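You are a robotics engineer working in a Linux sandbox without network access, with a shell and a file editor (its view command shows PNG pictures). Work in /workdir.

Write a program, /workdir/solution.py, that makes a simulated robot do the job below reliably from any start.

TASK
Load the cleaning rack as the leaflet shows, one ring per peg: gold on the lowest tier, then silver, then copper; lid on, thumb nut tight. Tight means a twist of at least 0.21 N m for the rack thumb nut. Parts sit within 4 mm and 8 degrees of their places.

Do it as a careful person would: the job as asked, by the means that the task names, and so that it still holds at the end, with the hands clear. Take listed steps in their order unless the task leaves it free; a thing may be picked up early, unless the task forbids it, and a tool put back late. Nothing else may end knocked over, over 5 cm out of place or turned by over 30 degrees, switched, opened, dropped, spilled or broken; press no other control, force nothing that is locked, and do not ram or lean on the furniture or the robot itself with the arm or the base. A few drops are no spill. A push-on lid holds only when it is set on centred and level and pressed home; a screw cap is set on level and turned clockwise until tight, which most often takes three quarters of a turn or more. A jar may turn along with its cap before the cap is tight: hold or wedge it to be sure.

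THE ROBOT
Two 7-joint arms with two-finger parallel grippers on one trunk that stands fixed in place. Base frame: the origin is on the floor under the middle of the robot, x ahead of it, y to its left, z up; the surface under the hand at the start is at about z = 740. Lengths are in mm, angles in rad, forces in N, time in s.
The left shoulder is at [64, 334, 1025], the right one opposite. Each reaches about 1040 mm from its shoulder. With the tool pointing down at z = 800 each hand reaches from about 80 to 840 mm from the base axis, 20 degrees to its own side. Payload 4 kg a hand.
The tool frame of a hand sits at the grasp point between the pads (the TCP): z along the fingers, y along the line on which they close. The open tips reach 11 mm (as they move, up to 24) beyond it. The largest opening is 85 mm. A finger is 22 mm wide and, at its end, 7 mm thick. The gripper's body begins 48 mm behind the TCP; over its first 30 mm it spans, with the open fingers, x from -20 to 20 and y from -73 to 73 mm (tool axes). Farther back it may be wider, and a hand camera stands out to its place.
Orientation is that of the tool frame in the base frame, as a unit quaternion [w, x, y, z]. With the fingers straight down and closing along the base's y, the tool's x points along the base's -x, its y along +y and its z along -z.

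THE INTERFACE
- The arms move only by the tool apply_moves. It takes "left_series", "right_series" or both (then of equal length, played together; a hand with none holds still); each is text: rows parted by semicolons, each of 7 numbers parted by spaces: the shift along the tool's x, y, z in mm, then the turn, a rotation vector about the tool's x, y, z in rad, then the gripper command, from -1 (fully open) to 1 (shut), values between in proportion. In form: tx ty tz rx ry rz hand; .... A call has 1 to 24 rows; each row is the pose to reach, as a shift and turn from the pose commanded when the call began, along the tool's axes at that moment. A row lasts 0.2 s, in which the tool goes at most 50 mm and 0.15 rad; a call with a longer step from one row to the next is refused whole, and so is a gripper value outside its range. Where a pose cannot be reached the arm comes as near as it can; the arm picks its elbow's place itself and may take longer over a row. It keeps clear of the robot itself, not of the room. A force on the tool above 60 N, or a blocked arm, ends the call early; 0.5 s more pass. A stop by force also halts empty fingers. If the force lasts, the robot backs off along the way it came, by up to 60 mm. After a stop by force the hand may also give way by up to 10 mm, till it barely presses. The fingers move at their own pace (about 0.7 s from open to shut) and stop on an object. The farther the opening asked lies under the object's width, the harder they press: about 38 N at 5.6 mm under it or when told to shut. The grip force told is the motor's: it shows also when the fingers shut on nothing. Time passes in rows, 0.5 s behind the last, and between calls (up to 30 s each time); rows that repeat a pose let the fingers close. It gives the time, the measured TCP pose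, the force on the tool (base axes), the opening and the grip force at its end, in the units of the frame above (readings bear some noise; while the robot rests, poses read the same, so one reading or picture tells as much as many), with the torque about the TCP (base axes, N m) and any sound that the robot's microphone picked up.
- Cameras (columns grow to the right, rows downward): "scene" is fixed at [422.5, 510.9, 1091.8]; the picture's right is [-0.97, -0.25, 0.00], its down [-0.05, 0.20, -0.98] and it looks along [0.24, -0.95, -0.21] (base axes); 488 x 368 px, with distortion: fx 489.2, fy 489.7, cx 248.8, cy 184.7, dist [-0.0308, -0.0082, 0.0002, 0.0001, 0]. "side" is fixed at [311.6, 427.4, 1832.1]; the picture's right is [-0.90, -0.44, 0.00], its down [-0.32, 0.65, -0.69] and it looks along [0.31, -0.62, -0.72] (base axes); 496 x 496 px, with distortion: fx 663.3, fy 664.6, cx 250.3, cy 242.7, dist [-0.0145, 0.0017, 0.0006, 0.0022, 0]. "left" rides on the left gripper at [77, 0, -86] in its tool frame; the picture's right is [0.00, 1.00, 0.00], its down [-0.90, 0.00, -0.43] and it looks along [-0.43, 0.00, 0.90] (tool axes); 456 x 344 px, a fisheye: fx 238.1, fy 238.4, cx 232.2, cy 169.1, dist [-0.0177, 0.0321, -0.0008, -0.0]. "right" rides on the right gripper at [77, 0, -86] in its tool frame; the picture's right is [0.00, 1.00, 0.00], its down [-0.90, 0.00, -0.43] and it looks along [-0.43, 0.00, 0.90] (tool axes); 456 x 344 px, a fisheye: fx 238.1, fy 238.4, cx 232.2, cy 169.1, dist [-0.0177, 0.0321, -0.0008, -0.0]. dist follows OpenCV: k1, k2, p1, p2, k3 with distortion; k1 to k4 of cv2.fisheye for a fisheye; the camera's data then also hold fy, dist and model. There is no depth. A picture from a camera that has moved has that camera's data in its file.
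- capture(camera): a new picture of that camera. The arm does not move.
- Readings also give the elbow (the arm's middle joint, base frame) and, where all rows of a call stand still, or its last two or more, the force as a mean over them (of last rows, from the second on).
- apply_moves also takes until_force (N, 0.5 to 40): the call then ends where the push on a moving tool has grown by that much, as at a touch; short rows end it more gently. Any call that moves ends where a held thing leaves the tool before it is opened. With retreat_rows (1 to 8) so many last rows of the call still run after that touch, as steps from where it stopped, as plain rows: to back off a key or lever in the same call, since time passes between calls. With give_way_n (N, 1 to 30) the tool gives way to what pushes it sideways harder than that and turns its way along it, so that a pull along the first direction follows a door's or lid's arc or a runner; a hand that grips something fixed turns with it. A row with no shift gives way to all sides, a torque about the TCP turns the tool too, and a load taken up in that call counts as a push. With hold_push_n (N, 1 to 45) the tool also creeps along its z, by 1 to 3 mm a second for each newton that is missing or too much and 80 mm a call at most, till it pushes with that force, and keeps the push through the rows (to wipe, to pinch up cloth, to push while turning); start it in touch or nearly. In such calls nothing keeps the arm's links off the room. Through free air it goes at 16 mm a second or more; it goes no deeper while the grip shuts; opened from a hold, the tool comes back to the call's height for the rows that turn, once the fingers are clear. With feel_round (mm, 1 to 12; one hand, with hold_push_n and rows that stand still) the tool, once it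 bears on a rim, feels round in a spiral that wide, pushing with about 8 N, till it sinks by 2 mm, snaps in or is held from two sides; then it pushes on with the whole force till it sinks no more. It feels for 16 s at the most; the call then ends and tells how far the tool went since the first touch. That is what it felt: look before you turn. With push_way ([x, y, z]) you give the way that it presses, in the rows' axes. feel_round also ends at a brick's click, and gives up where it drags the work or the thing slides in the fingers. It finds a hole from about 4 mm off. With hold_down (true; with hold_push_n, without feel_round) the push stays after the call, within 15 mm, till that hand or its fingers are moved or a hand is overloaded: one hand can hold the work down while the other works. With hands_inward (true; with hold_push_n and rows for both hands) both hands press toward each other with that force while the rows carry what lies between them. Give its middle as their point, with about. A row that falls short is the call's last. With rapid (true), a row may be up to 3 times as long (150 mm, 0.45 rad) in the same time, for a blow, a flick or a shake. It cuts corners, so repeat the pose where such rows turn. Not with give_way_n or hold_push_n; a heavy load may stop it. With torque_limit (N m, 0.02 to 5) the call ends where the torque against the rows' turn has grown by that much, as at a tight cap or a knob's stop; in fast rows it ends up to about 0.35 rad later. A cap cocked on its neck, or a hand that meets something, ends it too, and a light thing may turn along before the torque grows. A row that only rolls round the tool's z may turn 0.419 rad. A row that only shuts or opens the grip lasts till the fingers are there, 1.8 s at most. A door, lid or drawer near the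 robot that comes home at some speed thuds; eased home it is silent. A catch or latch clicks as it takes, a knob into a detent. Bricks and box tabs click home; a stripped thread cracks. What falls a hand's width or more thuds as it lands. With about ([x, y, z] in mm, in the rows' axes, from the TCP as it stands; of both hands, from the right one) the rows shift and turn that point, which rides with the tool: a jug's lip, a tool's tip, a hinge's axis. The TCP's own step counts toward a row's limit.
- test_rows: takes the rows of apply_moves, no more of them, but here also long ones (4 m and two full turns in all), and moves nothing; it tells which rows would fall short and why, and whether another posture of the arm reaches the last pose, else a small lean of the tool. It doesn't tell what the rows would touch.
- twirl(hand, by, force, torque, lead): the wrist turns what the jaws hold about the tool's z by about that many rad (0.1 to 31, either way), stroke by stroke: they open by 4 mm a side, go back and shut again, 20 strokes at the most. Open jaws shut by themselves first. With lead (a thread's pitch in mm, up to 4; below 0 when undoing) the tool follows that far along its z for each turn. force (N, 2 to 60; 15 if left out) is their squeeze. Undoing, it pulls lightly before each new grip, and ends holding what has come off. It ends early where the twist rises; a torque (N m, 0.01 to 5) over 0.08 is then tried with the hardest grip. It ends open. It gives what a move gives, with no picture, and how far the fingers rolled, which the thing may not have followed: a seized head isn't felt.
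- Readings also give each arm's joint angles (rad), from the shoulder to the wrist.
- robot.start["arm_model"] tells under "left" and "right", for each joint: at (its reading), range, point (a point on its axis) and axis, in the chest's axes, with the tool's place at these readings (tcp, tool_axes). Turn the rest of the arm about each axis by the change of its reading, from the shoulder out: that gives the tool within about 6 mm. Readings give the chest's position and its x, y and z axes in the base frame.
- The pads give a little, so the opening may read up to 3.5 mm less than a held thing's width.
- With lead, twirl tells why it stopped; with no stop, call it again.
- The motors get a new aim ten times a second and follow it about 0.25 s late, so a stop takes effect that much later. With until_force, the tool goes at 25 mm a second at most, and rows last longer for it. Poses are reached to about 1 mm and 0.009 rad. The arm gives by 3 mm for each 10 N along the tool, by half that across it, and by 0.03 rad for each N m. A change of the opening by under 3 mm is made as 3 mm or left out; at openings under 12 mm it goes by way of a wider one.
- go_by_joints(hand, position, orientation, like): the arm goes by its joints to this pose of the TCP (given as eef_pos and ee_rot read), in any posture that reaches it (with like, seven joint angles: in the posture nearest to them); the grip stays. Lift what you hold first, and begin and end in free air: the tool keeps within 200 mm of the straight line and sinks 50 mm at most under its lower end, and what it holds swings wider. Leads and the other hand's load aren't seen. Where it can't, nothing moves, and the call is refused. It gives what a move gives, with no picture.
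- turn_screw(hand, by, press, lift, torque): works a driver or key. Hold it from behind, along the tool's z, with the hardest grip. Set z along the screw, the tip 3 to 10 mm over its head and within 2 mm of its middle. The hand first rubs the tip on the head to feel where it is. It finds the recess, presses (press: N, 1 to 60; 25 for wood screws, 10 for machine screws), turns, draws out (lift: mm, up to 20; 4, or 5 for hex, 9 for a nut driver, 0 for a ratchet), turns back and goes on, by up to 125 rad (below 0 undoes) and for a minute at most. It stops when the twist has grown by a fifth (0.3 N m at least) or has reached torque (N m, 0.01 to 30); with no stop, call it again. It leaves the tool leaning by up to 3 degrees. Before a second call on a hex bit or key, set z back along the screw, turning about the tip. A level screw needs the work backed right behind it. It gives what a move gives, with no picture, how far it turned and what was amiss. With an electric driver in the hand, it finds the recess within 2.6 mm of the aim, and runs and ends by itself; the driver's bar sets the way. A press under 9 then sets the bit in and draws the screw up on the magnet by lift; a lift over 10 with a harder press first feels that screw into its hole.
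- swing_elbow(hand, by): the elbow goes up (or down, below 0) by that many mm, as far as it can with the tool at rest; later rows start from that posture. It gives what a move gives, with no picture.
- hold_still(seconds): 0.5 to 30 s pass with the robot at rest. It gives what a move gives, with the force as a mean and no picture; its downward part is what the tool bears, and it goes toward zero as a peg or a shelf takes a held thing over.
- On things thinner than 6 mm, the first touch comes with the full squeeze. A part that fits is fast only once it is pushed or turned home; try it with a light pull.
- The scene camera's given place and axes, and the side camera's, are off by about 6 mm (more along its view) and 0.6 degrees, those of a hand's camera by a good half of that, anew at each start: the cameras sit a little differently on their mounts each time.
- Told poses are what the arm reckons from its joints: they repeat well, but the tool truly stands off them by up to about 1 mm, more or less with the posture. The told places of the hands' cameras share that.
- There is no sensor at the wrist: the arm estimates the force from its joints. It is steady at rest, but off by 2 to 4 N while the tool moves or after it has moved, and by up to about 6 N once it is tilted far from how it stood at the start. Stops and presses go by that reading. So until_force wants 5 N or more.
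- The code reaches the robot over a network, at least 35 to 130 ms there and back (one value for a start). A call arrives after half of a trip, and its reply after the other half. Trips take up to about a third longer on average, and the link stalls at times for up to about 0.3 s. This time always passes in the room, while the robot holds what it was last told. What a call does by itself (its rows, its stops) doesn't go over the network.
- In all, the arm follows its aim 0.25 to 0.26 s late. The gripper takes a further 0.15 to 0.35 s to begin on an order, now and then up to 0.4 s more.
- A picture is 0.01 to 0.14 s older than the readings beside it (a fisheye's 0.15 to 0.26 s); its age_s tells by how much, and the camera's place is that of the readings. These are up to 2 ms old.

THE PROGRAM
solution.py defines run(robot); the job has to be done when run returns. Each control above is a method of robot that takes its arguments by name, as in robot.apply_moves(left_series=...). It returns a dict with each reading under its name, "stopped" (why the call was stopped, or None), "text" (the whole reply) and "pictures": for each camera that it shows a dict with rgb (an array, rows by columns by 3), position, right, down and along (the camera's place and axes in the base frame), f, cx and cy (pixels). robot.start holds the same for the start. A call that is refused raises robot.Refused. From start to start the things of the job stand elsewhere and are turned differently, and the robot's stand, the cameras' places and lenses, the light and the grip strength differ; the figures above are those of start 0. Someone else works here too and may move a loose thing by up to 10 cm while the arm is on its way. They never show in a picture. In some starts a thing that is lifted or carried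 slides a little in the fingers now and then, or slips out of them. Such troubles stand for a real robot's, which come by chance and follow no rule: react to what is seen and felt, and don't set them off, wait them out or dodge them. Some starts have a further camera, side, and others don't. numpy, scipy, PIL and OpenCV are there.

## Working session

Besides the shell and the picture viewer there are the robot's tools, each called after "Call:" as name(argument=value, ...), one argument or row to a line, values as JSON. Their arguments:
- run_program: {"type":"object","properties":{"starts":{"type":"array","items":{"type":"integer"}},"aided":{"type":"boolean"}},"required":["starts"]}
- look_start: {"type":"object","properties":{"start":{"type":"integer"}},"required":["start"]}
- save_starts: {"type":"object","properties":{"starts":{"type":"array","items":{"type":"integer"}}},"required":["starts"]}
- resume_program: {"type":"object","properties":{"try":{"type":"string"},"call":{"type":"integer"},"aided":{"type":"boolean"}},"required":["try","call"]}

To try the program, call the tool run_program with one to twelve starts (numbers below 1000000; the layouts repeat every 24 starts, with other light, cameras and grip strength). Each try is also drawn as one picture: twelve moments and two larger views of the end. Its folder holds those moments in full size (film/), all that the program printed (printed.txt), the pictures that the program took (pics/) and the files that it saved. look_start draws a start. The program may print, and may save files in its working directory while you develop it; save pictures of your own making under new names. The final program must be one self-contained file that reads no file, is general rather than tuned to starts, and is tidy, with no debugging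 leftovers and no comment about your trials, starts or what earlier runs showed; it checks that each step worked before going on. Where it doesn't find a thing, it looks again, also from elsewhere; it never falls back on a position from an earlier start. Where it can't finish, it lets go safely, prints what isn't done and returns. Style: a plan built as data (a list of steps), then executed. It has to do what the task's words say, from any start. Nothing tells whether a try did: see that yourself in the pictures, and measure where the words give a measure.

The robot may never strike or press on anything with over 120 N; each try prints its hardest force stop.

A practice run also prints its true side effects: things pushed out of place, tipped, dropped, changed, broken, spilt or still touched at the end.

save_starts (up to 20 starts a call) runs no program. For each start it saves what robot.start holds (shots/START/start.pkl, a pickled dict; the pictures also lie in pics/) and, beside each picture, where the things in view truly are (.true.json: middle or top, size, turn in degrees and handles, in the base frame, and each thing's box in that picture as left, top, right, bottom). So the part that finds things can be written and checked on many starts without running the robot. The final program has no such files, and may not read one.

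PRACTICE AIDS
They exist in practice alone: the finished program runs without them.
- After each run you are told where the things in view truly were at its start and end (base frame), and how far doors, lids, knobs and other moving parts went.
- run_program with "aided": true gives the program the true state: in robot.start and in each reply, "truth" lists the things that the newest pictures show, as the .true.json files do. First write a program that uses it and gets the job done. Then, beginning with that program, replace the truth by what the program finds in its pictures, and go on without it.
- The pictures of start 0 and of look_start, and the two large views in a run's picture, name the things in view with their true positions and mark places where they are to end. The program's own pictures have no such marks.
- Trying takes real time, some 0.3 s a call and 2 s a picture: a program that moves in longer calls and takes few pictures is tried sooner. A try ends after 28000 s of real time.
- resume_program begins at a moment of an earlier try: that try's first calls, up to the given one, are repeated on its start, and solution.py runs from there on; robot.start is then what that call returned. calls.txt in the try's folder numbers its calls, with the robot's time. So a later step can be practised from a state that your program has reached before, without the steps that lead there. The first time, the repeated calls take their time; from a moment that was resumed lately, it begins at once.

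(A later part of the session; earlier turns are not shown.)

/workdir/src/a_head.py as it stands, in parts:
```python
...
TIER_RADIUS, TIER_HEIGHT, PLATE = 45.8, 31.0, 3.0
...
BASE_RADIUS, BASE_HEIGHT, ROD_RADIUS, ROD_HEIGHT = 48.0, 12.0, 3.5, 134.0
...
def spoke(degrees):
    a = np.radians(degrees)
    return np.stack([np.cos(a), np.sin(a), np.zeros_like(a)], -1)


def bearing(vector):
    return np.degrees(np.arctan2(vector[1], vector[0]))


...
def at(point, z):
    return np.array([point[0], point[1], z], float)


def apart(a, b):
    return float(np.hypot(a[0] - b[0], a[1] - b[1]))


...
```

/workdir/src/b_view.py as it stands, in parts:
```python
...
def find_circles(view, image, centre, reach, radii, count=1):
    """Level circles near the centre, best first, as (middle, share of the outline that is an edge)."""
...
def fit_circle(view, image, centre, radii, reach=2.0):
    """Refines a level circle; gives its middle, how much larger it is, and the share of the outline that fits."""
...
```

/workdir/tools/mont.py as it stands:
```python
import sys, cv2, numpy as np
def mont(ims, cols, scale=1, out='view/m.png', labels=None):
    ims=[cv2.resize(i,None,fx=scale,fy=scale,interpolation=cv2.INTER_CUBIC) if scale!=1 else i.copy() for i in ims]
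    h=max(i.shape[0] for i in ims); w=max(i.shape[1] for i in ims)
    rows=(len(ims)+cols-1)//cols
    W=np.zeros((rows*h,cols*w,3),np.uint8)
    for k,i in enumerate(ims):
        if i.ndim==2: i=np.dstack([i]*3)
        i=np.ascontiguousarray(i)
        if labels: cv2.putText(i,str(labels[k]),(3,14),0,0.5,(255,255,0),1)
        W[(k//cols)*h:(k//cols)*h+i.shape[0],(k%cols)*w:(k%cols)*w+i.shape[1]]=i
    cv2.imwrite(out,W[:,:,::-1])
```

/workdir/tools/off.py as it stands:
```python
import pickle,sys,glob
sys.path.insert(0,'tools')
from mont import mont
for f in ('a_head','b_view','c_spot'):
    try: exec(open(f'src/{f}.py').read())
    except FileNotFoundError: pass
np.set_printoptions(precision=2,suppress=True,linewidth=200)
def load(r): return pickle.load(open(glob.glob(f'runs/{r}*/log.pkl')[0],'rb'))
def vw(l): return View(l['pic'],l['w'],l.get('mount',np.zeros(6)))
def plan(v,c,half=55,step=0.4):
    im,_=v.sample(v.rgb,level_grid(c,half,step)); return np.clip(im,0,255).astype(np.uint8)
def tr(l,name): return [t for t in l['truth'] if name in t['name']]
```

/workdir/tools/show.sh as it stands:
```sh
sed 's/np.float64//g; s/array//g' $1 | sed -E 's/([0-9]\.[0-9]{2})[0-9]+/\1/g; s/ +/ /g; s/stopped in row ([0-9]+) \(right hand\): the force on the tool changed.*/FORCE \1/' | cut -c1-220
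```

View /workdir/view/m.png

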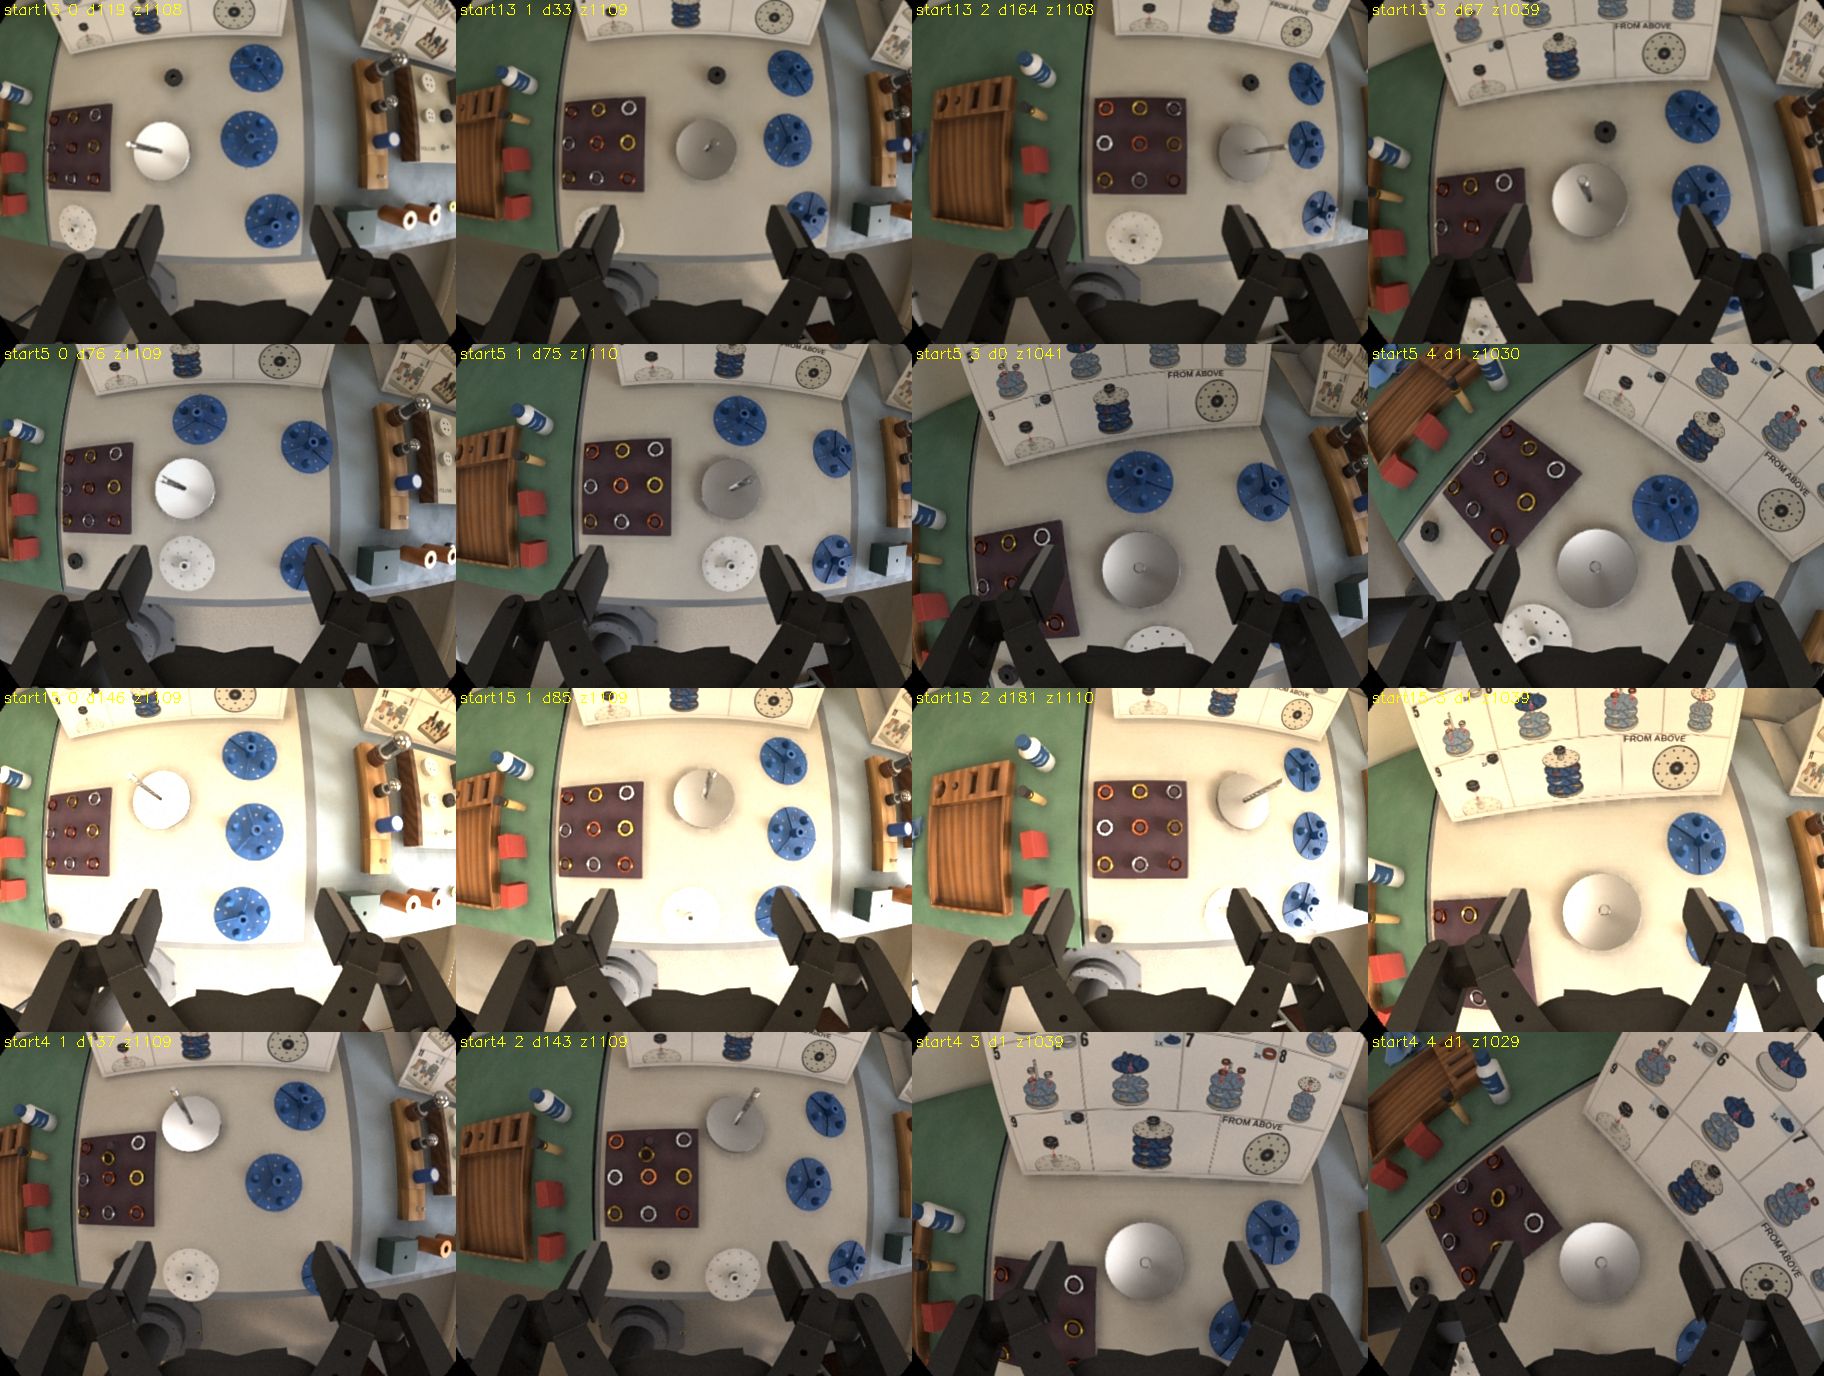

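```bash
cd /workdir && cat > tools/t3.py <<'EOF'
exec(open('tools/off.py').read())
for r in ['008_start13','008_start5','008_start15','007_start4','008_start7']:
    L=load(r); n=0
    for i,l in enumerate(L):
        T=tr(l,'stand')
        if not T: continue
        v=vw(l); c=at(T[0]['centre'],751.5)
        if apart(c,v.place)<220 and v.place[2]>1000:
            g,e=find_circles(v,v.rgb,c,20,[BASE_RADIUS])[0]
            m,gr,sh=fit_circle(v,v.rgb,g,[BASE_RADIUS])
            al=find_circles(v,v.rgb,at(v.place+70*spoke(bearing(l['R'][:,0])),751.5),210,[BASE_RADIUS],6)
            print(r,i,'d %d z %d edge %.2f grown %.2f share %.2f'%(apart(c,v.place),v.place[2],e,gr,sh),(m-c)[:2],[(round(s,2),int(apart(p,c))) for p,s in al])
EOF
python3 tools/t3.py
```

```text
008_start13 0 d 119 z 1108 edge 0.73 grown -2.24 share 0.84 [ 3.22 -6.19] [(0.73, 6), (0.64, 211), (0.57, 214), (0.56, 146), (0.53, 279), (0.3, 154)]
008_start13 1 d 33 z 1109 edge 0.79 grown -0.77 share 0.57 [ 2.5 -1.3] [(0.79, 3), (0.61, 203), (0.61, 137), (0.4, 247), (0.37, 194), (0.36, 144)]
008_start13 2 d 164 z 1108 edge 0.52 grown -1.50 share 0.57 [-0.01  0.97] [(0.53, 4), (0.51, 216), (0.43, 144), (0.39, 203), (0.39, 300), (0.37, 347)]
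008_start13 3 d 67 z 1039 edge 0.39 grown 0.01 share 0.27 [-17.96  -7.58] [(0.67, 30), (0.63, 161), (0.56, 186), (0.39, 170), (0.32, 219), (0.28, 97)]
008_start13 4 d 68 z 1029 edge 0.61 grown -2.39 share 0.66 [ 3.35 -0.27] [(0.61, 1), (0.51, 179), (0.5, 237), (0.39, 168), (0.35, 177), (0.32, 164)]
008_start13 5 d 67 z 1029 edge 0.61 grown -0.34 share 0.24 [-6.19 -8.04] [(0.61, 8), (0.55, 189), (0.55, 162), (0.54, 259), (0.3, 99), (0.29, 217)]
008_start13 6 d 135 z 1028 edge 0.60 grown -1.90 share 0.76 [-0.2  -5.04] [(0.6, 263), (0.59, 4), (0.52, 185), (0.5, 161), (0.35, 92), (0.35, 190)]
008_start13 8 d 170 z 1028 edge 0.51 grown -2.73 share 0.84 [ 3.07 -8.74] [(0.55, 235), (0.51, 170), (0.5, 196), (0.5, 9), (0.39, 265), (0.3, 131)]
008_start13 9 d 196 z 1028 edge 0.00 grown 0.00 share 0.00 [  6.31 -18.84] [(0.49, 199), (0.37, 171), (0.37, 113), (0.34, 243), (0.34, 190), (0.32, 114)]
008_start13 19 d 72 z 1029 edge 0.70 grown -2.60 share 0.92 [ 5.8  -2.99] [(0.69, 5), (0.62, 190), (0.42, 243), (0.42, 237), (0.32, 193), (0.31, 113)]
008_start13 20 d 160 z 1029 edge 0.59 grown -1.77 share 0.78 [3.31 2.1 ] [(0.58, 5), (0.41, 145), (0.37, 176), (0.34, 337), (0.31, 227), (0.29, 283)]
008_start5 0 d 76 z 1109 edge 0.89 grown -1.32 share 0.89 [5.85 4.4 ] [(0.88, 7), (0.77, 224), (0.65, 119), (0.6, 205), (0.57, 108), (0.48, 281)]
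008_start5 1 d 75 z 1110 edge 0.73 grown -0.76 share 0.67 [5.41 4.1 ] [(0.73, 6), (0.66, 119), (0.63, 110), (0.38, 208), (0.35, 145), (0.33, 264)]
008_start5 2 d 210 z 1108 edge 0.79 grown -1.23 share 0.98 [6.16 6.14] [(0.79, 8), (0.4, 375), (0.39, 147), (0.37, 205), (0.35, 273), (0.34, 333)]
008_start5 3 d 0 z 1041 edge 0.73 grown -1.41 share 0.76 [6.78 3.36] [(0.74, 8), (0.58, 116), (0.55, 207), (0.46, 113), (0.37, 199), (0.32, 177)]
008_start5 4 d 1 z 1030 edge 0.79 grown -1.36 share 0.78 [3.06 6.65] [(0.8, 7), (0.56, 112), (0.45, 117), (0.35, 203), (0.32, 162), (0.3, 138)]
008_start5 5 d 1 z 1028 edge 0.79 grown -1.44 share 0.77 [ 5.98 -1.2 ] [(0.79, 6), (0.57, 117), (0.53, 223), (0.52, 211), (0.44, 114), (0.28, 154)]
008_start5 6 d 69 z 1030 edge 0.74 grown -1.48 share 0.71 [6.11 3.38] [(0.74, 5), (0.69, 116), (0.58, 117), (0.57, 218), (0.56, 206), (0.28, 130)]
008_start5 8 d 120 z 1029 edge 0.40 grown 7.20 share 0.33 [9.1  6.29] [(0.56, 201), (0.56, 120), (0.39, 16), (0.36, 277), (0.35, 274), (0.3, 236)]
008_start5 9 d 211 z 1029 edge 0.00 grown 0.00 share 0.00 [ -1.18 -19.94] [(0.57, 212), (0.5, 120), (0.49, 263), (0.34, 299), (0.31, 396), (0.29, 185)]
008_start5 16 d 118 z 1029 edge 0.75 grown -0.75 share 0.83 [6.   2.48] [(0.75, 6), (0.61, 216), (0.55, 116), (0.51, 111), (0.45, 197), (0.29, 155)]
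008_start5 18 d 117 z 1029 edge 0.74 grown -0.92 share 0.78 [6.09 2.88] [(0.75, 5), (0.56, 215), (0.53, 115), (0.52, 116), (0.5, 198), (0.29, 156)]
008_start5 22 d 171 z 1029 edge 0.50 grown -1.10 share 0.73 [5.7  5.86] [(0.57, 121), (0.51, 7), (0.39, 201), (0.35, 153), (0.31, 354), (0.29, 314)]
008_start15 0 d 146 z 1109 edge 0.90 grown 0.29 share 0.90 [ 6.15 -4.14] [(0.9, 7), (0.76, 166), (0.59, 217), (0.58, 154), (0.46, 211), (0.33, 258)]
008_start15 1 d 85 z 1109 edge 0.78 grown -0.97 share 0.80 [ 7.13 -4.06] [(0.81, 163), (0.79, 8), (0.7, 152), (0.45, 176), (0.38, 209), (0.37, 196)]
008_start15 2 d 181 z 1110 edge 0.71 grown -0.48 share 0.88 [ 7.03 -2.84] [(0.72, 7), (0.48, 175), (0.48, 280), (0.44, 158), (0.43, 359), (0.38, 196)]
008_start15 3 d 1 z 1039 edge 0.85 grown -0.88 share 0.71 [ 6.7  -4.02] [(0.86, 8), (0.7, 162), (0.54, 247), (0.38, 150), (0.33, 139), (0.31, 87)]
008_start15 4 d 1 z 1030 edge 0.85 grown -0.62 share 0.79 [7.1  0.25] [(0.85, 6), (0.36, 210), (0.34, 129), (0.33, 131), (0.3, 226), (0.29, 160)]
008_start15 5 d 0 z 1029 edge 0.86 grown -0.86 share 0.77 [ 2.39 -6.69] [(0.87, 7), (0.7, 163), (0.68, 154), (0.53, 248), (0.48, 131), (0.36, 166)]
008_start15 6 d 69 z 1030 edge 0.69 grown -0.82 share 0.76 [ 6.77 -3.86] [(0.72, 151), (0.71, 161), (0.69, 8), (0.43, 179), (0.32, 195), (0.3, 94)]
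008_start15 8 d 161 z 1029 edge 0.72 grown -0.71 share 0.96 [ 5.14 -6.72] [(0.72, 8), (0.67, 165), (0.6, 159), (0.56, 249), (0.35, 334), (0.31, 381)]
008_start15 9 d 163 z 1029 edge 0.22 grown 1.22 share 0.18 [  7.36 -13.77] [(0.66, 166), (0.46, 113), (0.42, 160), (0.36, 245), (0.34, 202), (0.34, 335)]
008_start15 16 d 186 z 1029 edge 0.76 grown -0.86 share 0.74 [ 6.79 -4.44] [(0.76, 8), (0.68, 219), (0.66, 152), (0.58, 183), (0.45, 266), (0.36, 208)]
008_start15 18 d 185 z 1029 edge 0.78 grown -0.73 share 0.72 [ 6.71 -3.71] [(0.77, 7), (0.66, 218), (0.64, 152), (0.57, 183), (0.46, 225), (0.33, 196)]
008_start15 22 d 177 z 1030 edge 0.81 grown -0.54 share 0.96 [ 7.   -2.49] [(0.81, 7), (0.41, 72), (0.41, 360), (0.4, 207), (0.37, 142), (0.32, 237)]
007_start4 1 d 137 z 1109 edge 0.85 grown -0.75 share 0.90 [0.1  2.37] [(0.85, 3), (0.77, 178), (0.71, 158), (0.58, 236), (0.36, 194), (0.34, 150)]
007_start4 2 d 143 z 1109 edge 0.66 grown -0.58 share 0.79 [0.64 1.56] [(0.75, 155), (0.65, 1), (0.61, 237), (0.41, 123), (0.37, 190), (0.35, 150)]
007_start4 3 d 1 z 1039 edge 0.70 grown -1.02 share 0.79 [-0.07  2.24] [(0.76, 172), (0.7, 1), (0.38, 235), (0.3, 182), (0.3, 168), (0.3, 95)]
007_start4 4 d 1 z 1029 edge 0.73 grown -1.05 share 0.86 [-0.29  1.54] [(0.74, 1), (0.34, 204), (0.34, 179), (0.3, 217), (0.29, 95), (0.29, 168)]
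007_start4 5 d 2 z 1030 edge 0.63 grown -1.20 share 0.66 [0.51 2.39] [(0.72, 150), (0.64, 0), (0.6, 176), (0.39, 248), (0.34, 95), (0.31, 166)]
007_start4 6 d 70 z 1030 edge 0.71 grown -0.97 share 0.81 [0.19 2.23] [(0.71, 2), (0.68, 172), (0.57, 153), (0.46, 184), (0.39, 117), (0.27, 184)]
007_start4 8 d 160 z 1030 edge 0.88 grown -0.59 share 0.86 [-0.08  1.94] [(0.89, 2), (0.63, 162), (0.61, 176), (0.56, 236), (0.24, 230), (0.23, 93)]
007_start4 9 d 184 z 1029 edge 0.13 grown 0.00 share 0.00 [10.43 12.67] [(0.62, 179), (0.37, 228), (0.36, 157), (0.28, 346), (0.27, 331), (0.26, 103)]
007_start4 22 d 163 z 1029 edge 0.59 grown -0.82 share 0.76 [-0.62  2.24] [(0.59, 2), (0.37, 337), (0.36, 122), (0.35, 201), (0.28, 180), (0.28, 187)]
008_start7 0 d 163 z 1109 edge 0.88 grown -0.59 share 0.94 [7.18 0.74] [(0.87, 7), (0.81, 202), (0.74, 132), (0.71, 212), (0.43, 302), (0.41, 378)]
008_start7 1 d 28 z 1109 edge 0.86 grown -0.93 share 0.87 [6.71 1.85] [(0.86, 7), (0.79, 199), (0.72, 128), (0.54, 124), (0.32, 138), (0.29, 261)]
008_start7 2 d 119 z 1109 edge 0.67 grown -0.92 share 0.88 [6.35 0.88] [(0.69, 126), (0.67, 5), (0.38, 216), (0.38, 299), (0.36, 150), (0.3, 253)]
008_start7 3 d 2 z 1040 edge 0.72 grown -1.03 share 0.80 [6.26 1.7 ] [(0.77, 126), (0.72, 5), (0.67, 199), (0.37, 214), (0.35, 147), (0.31, 272)]
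008_start7 4 d 0 z 1029 edge 0.75 grown -1.00 share 0.72 [5.65 4.51] [(0.75, 6), (0.71, 194), (0.37, 127), (0.34, 132), (0.33, 224), (0.29, 146)]
008_start7 5 d 1 z 1029 edge 0.75 grown -0.98 share 0.72 [ 3.11 -1.12] [(0.75, 3), (0.66, 198), (0.64, 128), (0.62, 206), (0.33, 135), (0.33, 199)]
008_start7 6 d 70 z 1029 edge 0.74 grown -0.71 share 0.84 [6.07 1.63] [(0.75, 135), (0.74, 6), (0.7, 197), (0.63, 124), (0.41, 208), (0.3, 151)]
008_start7 7 d 217 z 1029 edge 0.87 grown -0.70 share 0.90 [ 5.36 -0.46] [(0.68, 200), (0.66, 213), (0.63, 131), (0.51, 11), (0.33, 343), (0.28, 350)]
008_start7 8 d 130 z 1029 edge 0.48 grown 0.58 share 0.38 [ 4.28 -8.45] [(0.65, 197), (0.64, 131), (0.57, 312), (0.47, 10), (0.33, 212), (0.27, 359)]
008_start7 9 d 199 z 1029 edge 0.00 grown 0.00 share 0.00 [ -3.55 -19.66] [(0.61, 208), (0.36, 305), (0.34, 176), (0.31, 132), (0.3, 277), (0.28, 371)]
008_start7 10 d 216 z 1028 edge 0.86 grown -0.67 share 0.90 [5.56 0.15] [(0.69, 199), (0.64, 213), (0.63, 134), (0.54, 9), (0.36, 344), (0.3, 347)]
008_start7 15 d 215 z 1029 edge 0.86 grown -0.70 share 0.86 [ 5.62 -0.17] [(0.67, 200), (0.64, 213), (0.62, 133), (0.53, 4), (0.36, 347), (0.29, 347)]
008_start7 16 d 137 z 1030 edge 0.69 grown 0.18 share 0.72 [ 7.01 -0.17] [(0.69, 6), (0.68, 212), (0.66, 127), (0.59, 130), (0.34, 241), (0.34, 218)]
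008_start7 18 d 138 z 1030 edge 0.72 grown 0.07 share 0.79 [6.79 0.1 ] [(0.72, 6), (0.66, 211), (0.65, 128), (0.6, 126), (0.34, 219), (0.31, 246)]
008_start7 19 d 190 z 1028 edge 0.00 grown 0.00 share 0.00 [ -4.73 -19.42] [(0.35, 224), (0.35, 328), (0.32, 274), (0.29, 448), (0.28, 181), (0.27, 168)]
008_start7 20 d 177 z 1030 edge 0.29 grown 0.13 share 0.33 [5.1 1. ] [(0.4, 361), (0.38, 213), (0.34, 150), (0.3, 60), (0.29, 301), (0.26, 271)]
```

```bash
cd /workdir && python3 - <<'EOF'
import json,glob,collections
for i in range(24):
    th={}
    for f in glob.glob(f'shots/{i}/pics/*.true.json'):
        for t in json.load(open(f))['things']:
            if any(k in t['name'] for k in('stand','tier','lid','nut','gold')): th[t['name']]=(tuple(t['size']),t['foot_top_z'][1]-t['foot_top_z'][0])
    print(i,[th[k] for k in sorted(th)])
EOF
cat > tools/t4.py <<'EOF'
exec(open('tools/off.py').read())
for r in ['008_start13','008_start5','008_start15','007_start4','008_start7']:
    L=load(r); out={}
    for i,l in enumerate(L):
        v=vw(l)
        for name,z,R,im in (('stand',751.5,BASE_RADIUS,v.rgb),('tier',741.5,TIER_RADIUS,v.blue)):
          for t in tr(l,name):
            c=at(t['centre'],z)
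            if apart(c,v.place)<100 :
                g,e=find_circles(v,im,c,20,[R])[0]
                m,gr,sh=fit_circle(v,im,g,[R])
                if sh>0.6: out.setdefault(name,[]).append((int(v.place[2]),round(gr,1)))
    print(r,{k:[(int(a),float(b)) for a,b in v] for k,v in out.items()})
EOF
python3 tools/t4.py
```

```text
0 [((96.0, 96.0, 134.0), 134.0), ((91.0, 91.0, 31.0), 31.0), ((22.0, 22.0, 8.0), 8.0), ((91.0, 91.0, 17.0), 17.0), ((30.0, 30.0, 18.0), 18.0)]
1 [((96.0, 96.0, 134.0), 134.0), ((91.0, 91.0, 31.0), 31.0), ((22.0, 22.0, 8.0), 8.0), ((91.0, 91.0, 17.0), 17.0), ((30.0, 30.0, 18.0), 18.0)]
2 [((96.0, 96.0, 134.0), 134.0), ((91.0, 91.0, 31.0), 31.0), ((22.0, 22.0, 8.0), 8.0), ((91.0, 91.0, 17.0), 17.0), ((30.0, 30.0, 18.0), 18.0)]
3 [((96.0, 96.0, 134.0), 134.0), ((91.0, 91.0, 31.0), 31.0), ((22.0, 22.0, 8.0), 8.0), ((91.0, 91.0, 17.0), 17.0), ((30.0, 30.0, 18.0), 18.0)]
4 [((96.0, 96.0, 134.0), 134.0), ((91.0, 91.0, 31.0), 31.0), ((22.0, 22.0, 8.0), 18.0), ((91.0, 91.0, 17.0), 17.0), ((30.0, 30.0, 18.0), 18.0)]
5 [((96.0, 96.0, 134.0), 134.0), ((91.0, 91.0, 31.0), 31.0), ((22.0, 22.0, 8.0), 8.0), ((91.0, 91.0, 17.0), 17.0), ((30.0, 30.0, 18.0), 18.0)]
6 [((96.0, 96.0, 134.0), 134.0), ((91.0, 91.0, 31.0), 31.0), ((22.0, 22.0, 8.0), 8.0), ((91.0, 91.0, 17.0), 17.0), ((30.0, 30.0, 18.0), 18.0)]
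7 [((96.0, 96.0, 134.0), 134.0), ((91.0, 91.0, 31.0), 31.0), ((22.0, 22.0, 8.0), 8.0), ((91.0, 91.0, 17.0), 17.0), ((30.0, 30.0, 18.0), 18.0)]
8 [((96.0, 96.0, 134.0), 134.0), ((91.0, 91.0, 31.0), 31.0), ((22.0, 22.0, 8.0), 8.0), ((91.0, 91.0, 17.0), 17.0), ((30.0, 30.0, 18.0), 18.0)]
9 [((96.0, 96.0, 134.0), 134.0), ((91.0, 91.0, 31.0), 31.0), ((22.0, 22.0, 8.0), 8.0), ((91.0, 91.0, 17.0), 17.0), ((30.0, 30.0, 18.0), 18.0)]
10 [((96.0, 96.0, 134.0), 134.0), ((91.0, 91.0, 31.0), 31.0), ((22.0, 22.0, 8.0), 8.0), ((91.0, 91.0, 17.0), 17.0), ((30.0, 30.0, 18.0), 18.0)]
11 [((96.0, 96.0, 134.0), 134.0), ((91.0, 91.0, 31.0), 31.0), ((22.0, 22.0, 8.0), 8.0), ((91.0, 91.0, 17.0), 17.0), ((30.0, 30.0, 18.0), 18.0)]
12 [((96.0, 96.0, 134.0), 134.0), ((91.0, 91.0, 31.0), 31.0), ((22.0, 22.0, 8.0), 8.0), ((91.0, 91.0, 17.0), 17.0), ((30.0, 30.0, 18.0), 18.0)]
13 [((96.0, 96.0, 134.0), 134.0), ((91.0, 91.0, 31.0), 31.0), ((22.0, 22.0, 8.0), 8.0), ((91.0, 91.0, 17.0), 17.0), ((30.0, 30.0, 18.0), 18.0)]
14 [((96.0, 96.0, 134.0), 134.0), ((91.0, 91.0, 31.0), 31.0), ((22.0, 22.0, 8.0), 8.0), ((91.0, 91.0, 17.0), 17.0), ((30.0, 30.0, 18.0), 18.0)]
15 [((96.0, 96.0, 134.0), 134.0), ((91.0, 91.0, 31.0), 31.0), ((22.0, 22.0, 8.0), 8.0), ((91.0, 91.0, 17.0), 17.0), ((30.0, 30.0, 18.0), 18.0)]
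16 [((96.0, 96.0, 134.0), 134.0), ((91.0, 91.0, 31.0), 31.0), ((22.0, 22.0, 8.0), 8.0), ((91.0, 91.0, 17.0), 17.0), ((30.0, 30.0, 18.0), 18.0)]
17 [((96.0, 96.0, 134.0), 134.0), ((91.0, 91.0, 31.0), 31.0), ((22.0, 22.0, 8.0), 8.0), ((91.0, 91.0, 17.0), 17.0), ((30.0, 30.0, 18.0), 18.0)]
18 [((96.0, 96.0, 134.0), 134.0), ((91.0, 91.0, 31.0), 31.0), ((22.0, 22.0, 8.0), 8.0), ((91.0, 91.0, 17.0), 17.0), ((30.0, 30.0, 18.0), 18.0)]
19 [((96.0, 96.0, 134.0), 134.0), ((91.0, 91.0, 31.0), 31.0), ((22.0, 22.0, 8.0), 8.0), ((91.0, 91.0, 17.0), 17.0), ((30.0, 30.0, 18.0), 18.0)]
20 [((96.0, 96.0, 134.0), 134.0), ((91.0, 91.0, 31.0), 31.0), ((22.0, 22.0, 8.0), 8.0), ((91.0, 91.0, 17.0), 17.0), ((30.0, 30.0, 18.0), 18.0)]
21 [((96.0, 96.0, 134.0), 134.0), ((91.0, 91.0, 31.0), 31.0), ((22.0, 22.0, 8.0), 8.0), ((91.0, 91.0, 17.0), 17.0), ((30.0, 30.0, 18.0), 18.0)]
22 [((96.0, 96.0, 134.0), 134.0), ((91.0, 91.0, 31.0), 31.0), ((22.0, 22.0, 8.0), 8.0), ((91.0, 91.0, 17.0), 17.0), ((30.0, 30.0, 18.0), 18.0)]
23 [((96.0, 96.0, 134.0), 134.0), ((91.0, 91.0, 31.0), 31.0), ((22.0, 22.0, 8.0), 8.0), ((91.0, 91.0, 17.0), 17.0), ((30.0, 30.0, 18.0), 18.0)]
008_start13 {'tier': [(1108, -1.4), (1028, -1.5), (1028, -1.5), (1028, -1.5), (1029, -1.5), (928, -2.0), (929, -2.0), (929, -2.1), (928, -2.1), (1028, -1.6)], 'stand': [(1029, -2.4), (1029, -2.6)]}
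008_start5 {'stand': [(1109, -1.3), (1110, -0.8), (1041, -1.4), (1030, -1.4), (1028, -1.4), (1030, -1.5)], 'tier': [(1029, -0.4), (1029, -0.4), (1029, -0.4), (1029, -0.4), (928, -0.4), (930, -0.6), (929, -0.6), (929, -0.8), (1029, -0.5)]}
008_start15 {'tier': [(1109, -0.7), (1029, -0.4), (1029, -0.4), (1029, -0.2), (1029, -0.5), (929, -0.4), (930, -0.7), (930, -0.5), (930, -0.8), (1029, -0.6)], 'stand': [(1109, -1.0), (1039, -0.9), (1030, -0.6), (1029, -0.9), (1030, -0.8)]}
007_start4 {'tier': [(1109, -0.0), (1109, -0.1), (1029, 0.1), (1030, 0.2), (1029, 0.1), (1030, 0.1), (929, 0.4), (930, 0.3), (930, 0.3), (929, 0.3), (1029, 0.1)], 'stand': [(1039, -1.0), (1029, -1.1), (1030, -1.2), (1030, -1.0)]}
008_start7 {'tier': [(1109, 0.1), (1029, 0.2), (1029, 0.2), (1029, 0.3), (1028, 0.2), (930, 0.4), (929, 0.2), (930, 0.3), (929, 0.1), (1029, 0.2)], 'stand': [(1109, -0.9), (1040, -1.0), (1029, -1.0), (1029, -1.0), (1029, -0.7)]}
```

```bash
cd /workdir && python3 - <<'EOF'
import pickle,numpy as np
s=pickle.load(open('shots/0/start.pkl','rb'))
print(s.keys())
m=s['arm_model']['right']
print(m if not isinstance(m,dict) else {k:v for k,v in m.items()})
EOF
awk 'NR%4==0' runs/010_start10/joints.txt | sed -E 's/ +/ /g; s/ f .*//' | head -70; grep -n -i -E "spin|truth.*stand" runs/009_start3/out.txt | cut -c1-200 | head -30
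```

```text
dict_keys(['stopped', 'text', 'clock', 'left_eef_pos', 'left_ee_rot', 'left_contact_force', 'left_moment', 'left_gripper_width', 'left_gripper_force', 'left_joint angles', 'left_elbow', 'right_eef_pos', 'right_ee_rot', 'right_contact_force', 'right_moment', 'right_gripper_width', 'right_gripper_force', 'right_joint angles', 'right_elbow', 'chest position', 'chest axes', 'pictures', 'arm_model'])
{'at': [0.21572, 0.41294, 0.86586, 1.43623, -0.31416, 1.43431, -2.48936], 'range': [[-3.05433, 3.05433], [-2.19911, 2.19911], [-3.05433, 3.05433], [0.03491, 2.53073], [-3.05433, 3.05433], [-2.04204, 2.04204], [-3.05433, 3.05433]], 'point': [[60.0, -330.0, -128.4], [61.2, -335.3, 0.0], [145.0, -323.4, 192.7], [230.9, -300.4, 383.5], [398.7, -420.4, 353.4], [482.4, -483.8, 339.1], [482.7, -483.7, 171.7]], 'axis': [[0.0, 0.0, 1.0], [-0.2141, 0.9768, 0.0], [-0.392, -0.0859, -0.916], [0.5427, 0.7823, -0.3056], [-0.7887, 0.5998, 0.1348], [0.6054, 0.7959, 0.0006], [-0.0013, 0.0003, 1.0]], 'slides': [False, False, False, False, False, False, False], 'tcp': [482.9, -483.7, 29.6], 'tool_axes': [[-1.0, -0.0019, -0.0013], [-0.0019, 1.0, -0.0003], [0.0013, -0.0003, -1.0]]}awk: fatal: cannot open file `runs/010_start10/joints.txt' for reading: No such file or directory
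grep: runs/009_start3/out.txt: No such file or directory
```

```bash
cd /workdir && ls runs/*/joints.txt runs/*/out.txt | tr '\n' ' '; awk 'NR%3==0' runs/011_start10/joints.txt | sed -E 's/ +/ /g; s/ f .*//; s/\. / /g' | head -80;  grep -i -E "^spin|^rack|stand" runs/011_start10/out.txt | sed 's/np.float64//g; s/array//g' | sed -E 's/([0-9]\.[0-9]{2})[0-9]+/\1/g; s/ +/ /g' | cut -c1-170 | head -40
```

```text
runs/008_start13/out.txt runs/008_start15/out.txt runs/008_start5/out.txt runs/008_start7/out.txt runs/010_start10/out.txt runs/011_start10/joints.txt runs/011_start10/out.txt runs/012_start10/joints.txt runs/012_start10/out.txt runs/013_start10/joints.txt runs/013_start10/out.txt runs/014_start10/joints.txt runs/014_start10/out.txt runs/015_start0/joints.txt runs/015_start1/joints.txt runs/015_start10/joints.txt runs/015_start2/joints.txt runs/015_start30/joints.txt runs/015_start31/joints.txt runs/016_start2/joints.txt runs/016_start2/out.txt runs/017_start2/joints.txt runs/017_start2/out.txt runs/018_start2/joints.txt runs/018_start2/out.txt runs/019_start10/joints.txt runs/019_start10/out.txt  8.1 [ 626 -400 1000.] h 6 q [-21 23 -17 93 5 40 4.] el [ 210 -394 1413.]
 15.0 [ 557 -607 806.] h 60 q [-85 77 -74 94 51 40 42.] el [ 84 -738 1124.]
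 24.6 [ 515 -580 934.] h -0 q [ -4 27 35 100 -24 44 21.] el [ 255 -351 1397.]
 29.6 [ 717 -376 935.] h 1 q [ 2 32 10 100 -36 10 35.] el [ 285 -328 1380.]
 34.2 [ 813 -542 815.] h 0 q [-11 56 9 76 -39 10 35.] el [ 401 -403 1260.]
 38.5 [ 812 -543 935.] h -0 q [ -4 47 23 72 -37 27 27.] el [ 370 -358 1308.]
 46.4 [ 714 -374 905.] h 0 q [ -2 35 4 102 -37 4 37.] el [ 300 -343 1370.]
 54.7 [ 681 -372 826.] h 0 q [-15 43 -16 111 -32 -16 38.] el [ 334 -410 1335.]
 60.2 [ 682 -372 935.] h 0 q [ 1 29 7 107 -39 6 38.] el [ 262 -333 1394.]
 63.1 [ 718 -375 935.] h -0 q [ 4 32 12 100 -38 10 35.] el [ 287 -320 1379.]
 67.8 [ 697 -541 815.] h 0 q [-25 47 -11 101 -39 -10 43.] el [ 334 -466 1313.]
 71.9 [ 698 -541 935.] h -0 q [ -9 34 14 97 -42 12 39.] el [ 292 -374 1373.]
 78.0 [ 715 -374 913.] h 0 q [ 0 34 6 101 -39 6 38.] el [ 297 -335 1373.]
 90.3 [ 715 -375 823.] h -0 q [-12 45 -12 104 -34 -11 39.] el [ 348 -397 1324.]
 93.9 [ 684 -372 935.] h 0 q [ 1 29 8 106 -37 7 37.] el [ 264 -332 1393.]
 96.6 [ 718 -376 911.] h 0 q [ -1 34 5 101 -37 5 37.] el [ 299 -338 1371.]
 101.0 [ 556 -603 820.] h -0 q [-43 41 -19 121 -26 -23 32.] el [ 256 -520 1345.]
 105.5 [ 554 -600 780.] h 0 q [-45 47 -22 122 -23 -30 31.] el [ 276 -551 1311.]
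 111.7 [ 714 -374 920.] h -0 q [ -1 33 5 101 -32 6 32.] el [ 291 -340 1376.]
 121.0 [ 714 -375 854.] h -0 q [ -8 41 -6 104 -30 -6 33.] el [ 330 -374 1344.]
 124.7 [ 682 -374 935.] h 0 q [ -0 29 6 107 -31 6 31.] el [ 262 -336 1394.]
 127.6 [ 718 -375 910.] h -1 q [ -1 35 4 101 -32 5 30.] el [ 300 -341 1370.]
 131.6 [ 584 -403 819.] h -0 q [-24 39 -21 128 -23 -28 28.] el [ 300 -441 1352.]
 136.5 [ 579 -401 772.] h -0 q [-24 48 -22 129 -18 -38 26.] el [ 341 -463 1308.]
 142.1 [ 715 -373 911.] h -0 q [ -1 34 4 101 -31 5 30.] el [ 297 -340 1372.]
 149.4 [ 714 -375 877.] h 0 q [ -6 38 -3 103 -30 -2 31.] el [ 316 -362 1357.]
 152.7 [ 682 -373 935.] h -0 q [ -1 28 4 107 -30 5 30.] el [ 261 -340 1394.]
 155.4 [ 718 -374 910.] h -0 q [ -1 35 4 101 -30 5 29.] el [ 299 -342 1371.]
 159.7 [ 543 -274 820.] h -0 q [-12 38 -24 136 -21 -34 27.] el [ 311 -387 1358.]
 163.9 [ 540 -273 770.] h 0 q [-11 49 -23 137 -16 -46 25.] el [ 368 -397 1304.]
 169.2 [ 718 -380 908.] h 60 q [-44 59 -51 70 5 50 71.] el [ 313 -587 1243.]
rack 0 (([ 721.82, -373.71, 751.5 ]), (-0.66), 0.72, 0.78) None tip (([ 722.04, -373.37, 873. ]), (0.26), 0.62, 0.71)
 truth cleaning rack stand [722.0, -375.0, 807.0] yaw -140.0 tilt 0 [740.0, 874.0]
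 truth cleaning rack stand [722.0, -375.0, 807.0] yaw -140.0 tilt 0 [740.0, 874.0]
rack 1 (([ 722.1 , -373.08, 753.5 ]), (0.45), 0.95, 0.98) ((2.19), 0.81) tip (([ 722.42, -374.19, 873. ]), (0.49), 0.71, 0.79)
 truth cleaning rack stand [722.0, -375.0, 807.0] yaw -140.0 tilt 0 [740.0, 874.0]
 truth cleaning rack stand [722.0, -375.0, 807.0] yaw -140.0 tilt 0 [740.0, 874.0]
rack 2 (([ 722.18, -373.99, 784.5 ]), (0.38), 1.0, 0.98) ((99.45), 0.52) tip (([ 721.85, -374.73, 873. ]), (0.47), 0.66, 0.74)
 truth cleaning rack stand [722.0, -375.0, 807.0] yaw -140.0 tilt 0 [740.0, 874.0]
 truth cleaning rack stand [722.0, -375.0, 807.0] yaw -140.0 tilt 0 [740.0, 874.0]
rack 3 (([ 722.33, -374.31, 815.5 ]), (0.51), 1.0, 0.97) ((108.62), 0.58) tip (([ 721.96, -374.53, 873. ]), (0.33), 0.85, 0.73)
 truth cleaning rack stand [722.0, -375.0, 807.0] yaw -140.0 tilt 0 [740.0, 874.0]
 truth cleaning rack stand [722.0, -375.0, 807.0] yaw -140.0 tilt 0 [740.0, 874.0]
 truth cleaning rack stand [722.0, -375.0, 807.0] yaw -140.0 tilt 0 [740.0, 874.0]
```

```bash
cd /workdir && bash tools/show.sh runs/009_start3/printed.txt | grep -v -E "^(down|shut|over |ring |cal)" | head -70 | cut -c1-190; python3 - <<'EOF'
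exec(open('tools/off.py').read())
L=load('009_start3')
for i,l in enumerate(L):
    if l['tag'].startswith('rack') or l['tag']=='done':
        print(i,l['tag'],[(t['name'][-5:],t['centre'][2],t['yaw']) for t in l['truth'] if any(k in t['name'] for k in('stand','tier','lid')) and apart(t['centre'],l['pic']['position'])<20])
EOF
```

```text
mount [ 3.85 -0.78 -2.27] [-0.13 0.22 -0.11] [ 567.44 -547.5 ] [ 0.05 0.1 -0.08 0.06 0.08 -0.04 0.05 -0.05 -0.04 -0.09]
above dt 1.4 n 4 err [-0.95 0. 0.06] [-0.04 0.24 0.11] p [ 631.9 -480. 771.7] f [2. 0.3 2.6] w 21.6 0.1 
touch dt 2.8 n 12 err [-0.05 -0.4 4.86] [-0.04 0.13 0.11] p [ 632.8 -480.4 765.5] f [ 0.2 -0.1 1.6] w 21.6 0.3 FORCE 11
 corner [ 640.02 -480.4 739.87]
above dt 1.5 n 4 err [ 0.3 0.5 -0.63] [ 0.11 -0.11 0.11] p [ 651.3 -479.5 769.6] f [ 0.7 -1.5 0.9] w 21.6 0.1 
touch dt 2.3 n 11 err [ 0.8 -0.1 7.67] [0. 0.11 0. ] p [ 651.8 -480.1 766.9] f [ 0.4 -0.7 2. ] w 21.6 0.0 FORCE 9
 corner [ 640.85 -480.1 742.62]
above dt 1.4 n 4 err [ 0.17 -0.6 -0.44] [ 0.04 0.13 -0.11] p [ 634.1 -480.6 769.9] f [0.5 0.1 0.6] w 40.4 0.1 
touch dt 2.7 n 11 err [-0.53 0.3 4.86] [ 0.15 -0.12 -0.07] p [ 633.4 -479.7 764.2] f [1.2 0. 2.2] w 40.4 0.2 FORCE 11
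 corner [ 639.38 -479.66 739.89]
small[0.3, 0, 0] dt 1.0 n 2 err [-0.9 1. -0.4] [0. 0. 0.] p [ 633.6 -479.2 824.1] f [0.4 0.6 1.6] w 40.4 0.1 
small[0.3, 0, 0] dt 1.0 n 2 err [ 0.6 -0.5 0. ] [0. 0. 0.] p [ 634.5 -479.7 824.1] f [0.5 1.6 2.3] w 40.4 0.0 
small[0, 0.5, 0] dt 1.0 n 2 err [ 0. -0.5 0. ] [0. 0. 0.] p [ 634.5 -479.7 824.1] f [0.5 1.6 2.3] w 40.4 0.0 
small[0, -0.5, 0] dt 1.0 n 2 err [0. 0.5 0. ] [0. 0. 0.] p [ 634.5 -479.7 824.1] f [0.4 1.6 2.3] w 40.4 0.1 
small[0, 0, 1] dt 1.0 n 2 err [ 0.1 -0.1 0.2] [0. 0. 0.] p [ 634.6 -479.8 825.3] f [0.6 1.5 1.1] w 40.4 0.0 
small[0, 0, -0.3] dt 1.1 n 2 err [0. 0. 0.2] [0. 0. 0.] p [ 634.6 -479.8 825.2] f [0.6 1.4 1.1] w 40.4 0.1 
small[0, 0, 0] dt 1.0 n 2 err [0. 0. 0.] [0. 0. 0.] p [ 634.6 -479.8 825.2] f [0.6 1.5 1.1] w 40.4 0.1 
small[0, 0, 0] dt 1.0 n 2 err [0. 0. 0.] [0. 0. 0.] p [ 634.6 -479.8 825.2] f [0.6 1.5 1.1] w 40.4 0.1 
stand (([ 714.68, -352.54, 751.5 ]), (-0.39), 0.71, 0.74) tip (([ 715.33, -351.6 , 873.5 ]), (0.11), 0.74, 0.78)
stand (([ 724.91, -351.54, 751.5 ]), (-0.05), 0.14, -0.06) tip (([ 721.07, -354.26, 873.5 ]), (0.05), 0.57, 0.11)
tier (([ 567.27, -547.49, 741.5 ]), (0.08), 0.95, 0.97) ((10.18), 0.80)
 truth peg tier [567.0, -547.0, 756.0] yaw 100.0 tilt 0 [740.0, 771.0]
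lift dt 1.9 n 5 err [-0.1 -0.2 0.7] [0. 0. 0.] p [ 560.8 -544.3 930.3] f [0.7 2.6 2.2] w 16.4 20.8 
inhand [-19.54 -0.23 35.28] [-19.9 0.8 34.98] ((0.02), 0.90, 0.91) bore-rim [-0.79 -0.39 29.5 ] ((-0.47), 1.0, 0.97)
 truth peg tier [567.0, -547.0, 906.0] yaw 100.0 tilt 0 [890.0, 921.0]
back dt 2.1 n 7 err [-0.45 -0.19 -0.49] [0.19 0.13 0.07] p [ 567.3 -346.6 929.1] f [-1.4 -0.2 1.2] w 16.4 20.6 
inhand [-19.41 -0.44 35.4 ] [-19.9 0.8 34.98] ((0.12), 0.96, 0.93) bore-rim [-0.3 -0.08 29.5 ] ((0.21), 0.98, 0.95)
 truth peg tier [574.0, -347.0, 905.0] yaw 122.0 tilt 0 [889.0, 921.0]
stand (([ 711.95, -356.91, 751. ]), (-0.22), 0.14, -0.00)
inhand [-19.59 -0. 35.24] [-19.9 0.8 34.98] ((0.14), 0.94, 0.92) bore-rim [-0.48 -0.48 29.5 ] ((-0.48), 0.97, 0.97)
 truth peg tier [725.0, -351.0, 895.0] yaw 122.0 tilt 0 [879.0, 911.0]
fix dt 1.4 n 3 err [-0.23 -0.57 0.7 ] [0.08 0.24 0.03] p [ 717.3 -351.7 917.4] f [1.6 0.6 1.6] w 16.4 21.0 
inhand [-19.25 -0.03 35.53] [-19.9 0.8 34.98] ((0.06), 0.96, 0.93) bore-rim [-0.95 -0.67 29.5 ] ((-0.48), 0.97, 0.98)
 truth peg tier [724.0, -352.0, 893.0] yaw 122.0 tilt 0 [877.0, 909.0]
off [ 0.65 -0.29 127.84]
enter dt 4.1 n 17 err [-0.35 0.71 -0.6 ] [ 0.18 -0.23 0.07] p [ 716.3 -350.7 900.8] f [-0.6 0.6 2.9] w 16.4 20.8 
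inhand [-19.66 0.02 35.18] [-19.9 0.8 34.98] ((-0.00), 0.92, 0.92) bore-rim [-0.58 -0.8 29.5 ] ((-0.51), 1.0, 0.97)
 truth peg tier [723.0, -351.0, 877.0] yaw 122.0 tilt 0 [861.0, 892.0]
slide dt 3.0 n 11 err [ 0.1 -0.4 -0.5] [ 0.12 0.13 -0.07] p [ 716.4 -351.1 845.3] f [0.8 0.7 2.3] w 16.4 21.2 
seat dt 3.6 n 15 err [1. 0.3 3.9] [ 0.01 0.6 -0.11] p [ 717.4 -350.8 791.2] f [-1. 0.6 5.3] w 16.4 20.4 
inhand [-19.25 -0.01 35.54] [-19.9 0.8 34.98] ((0.08), 0.96, 0.92) bore-rim [-1.08 -0.66 29.5 ] ((-0.86), 1.0, 0.86)
 truth peg tier [725.0, -351.0, 767.0] yaw 122.0 tilt 1 [751.0, 784.0]
open dt 2.4 n 4 err [0. 0. 0.] [0. 0. 0.] p [ 717.4 -350.8 791.2] f [0.1 0.4 1.5] w 30.0 0.1 
leave dt 1.0 n 2 err [-0.67 -0.19 -3.26] [ 0.06 -0.36 0.14] p [ 684.2 -350.1 825.9] f [ 0.8 -0.4 2. ] w 30.0 0.0 
 truth peg tier [724.0, -351.0, 764.0] yaw 120.0 tilt 11 [737.0, 791.0]
 truth cleaning rack stand [782.0, -387.0, 807.0] yaw -76.0 tilt 0 [740.0, 874.0]
tier (([ 727.67, -352.52, 753.5 ]), (-0.88), 0.87, 0.92) ((30.89), 0.47) tip (([ 730.34, -351.63, 873. ]), (2.26), 0.23, 0.06)
 truth peg tier [724.0, -351.0, 764.0] yaw 120.0 tilt 11 [737.0, 791.0]
 truth cleaning rack stand [782.0, -387.0, 807.0] yaw -76.0 tilt 0 [740.0, 874.0]
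tier (([ 727.42, -352.66, 753.5 ]), (-0.32), 0.91, 0.93) ((31.43), 0.46) tip (([ 726.28, -355.52, 873. ]), (1.19), 0.3, 0.31)
16 rack [(' tier', 764.0, 120.0)]
17 rack []
```

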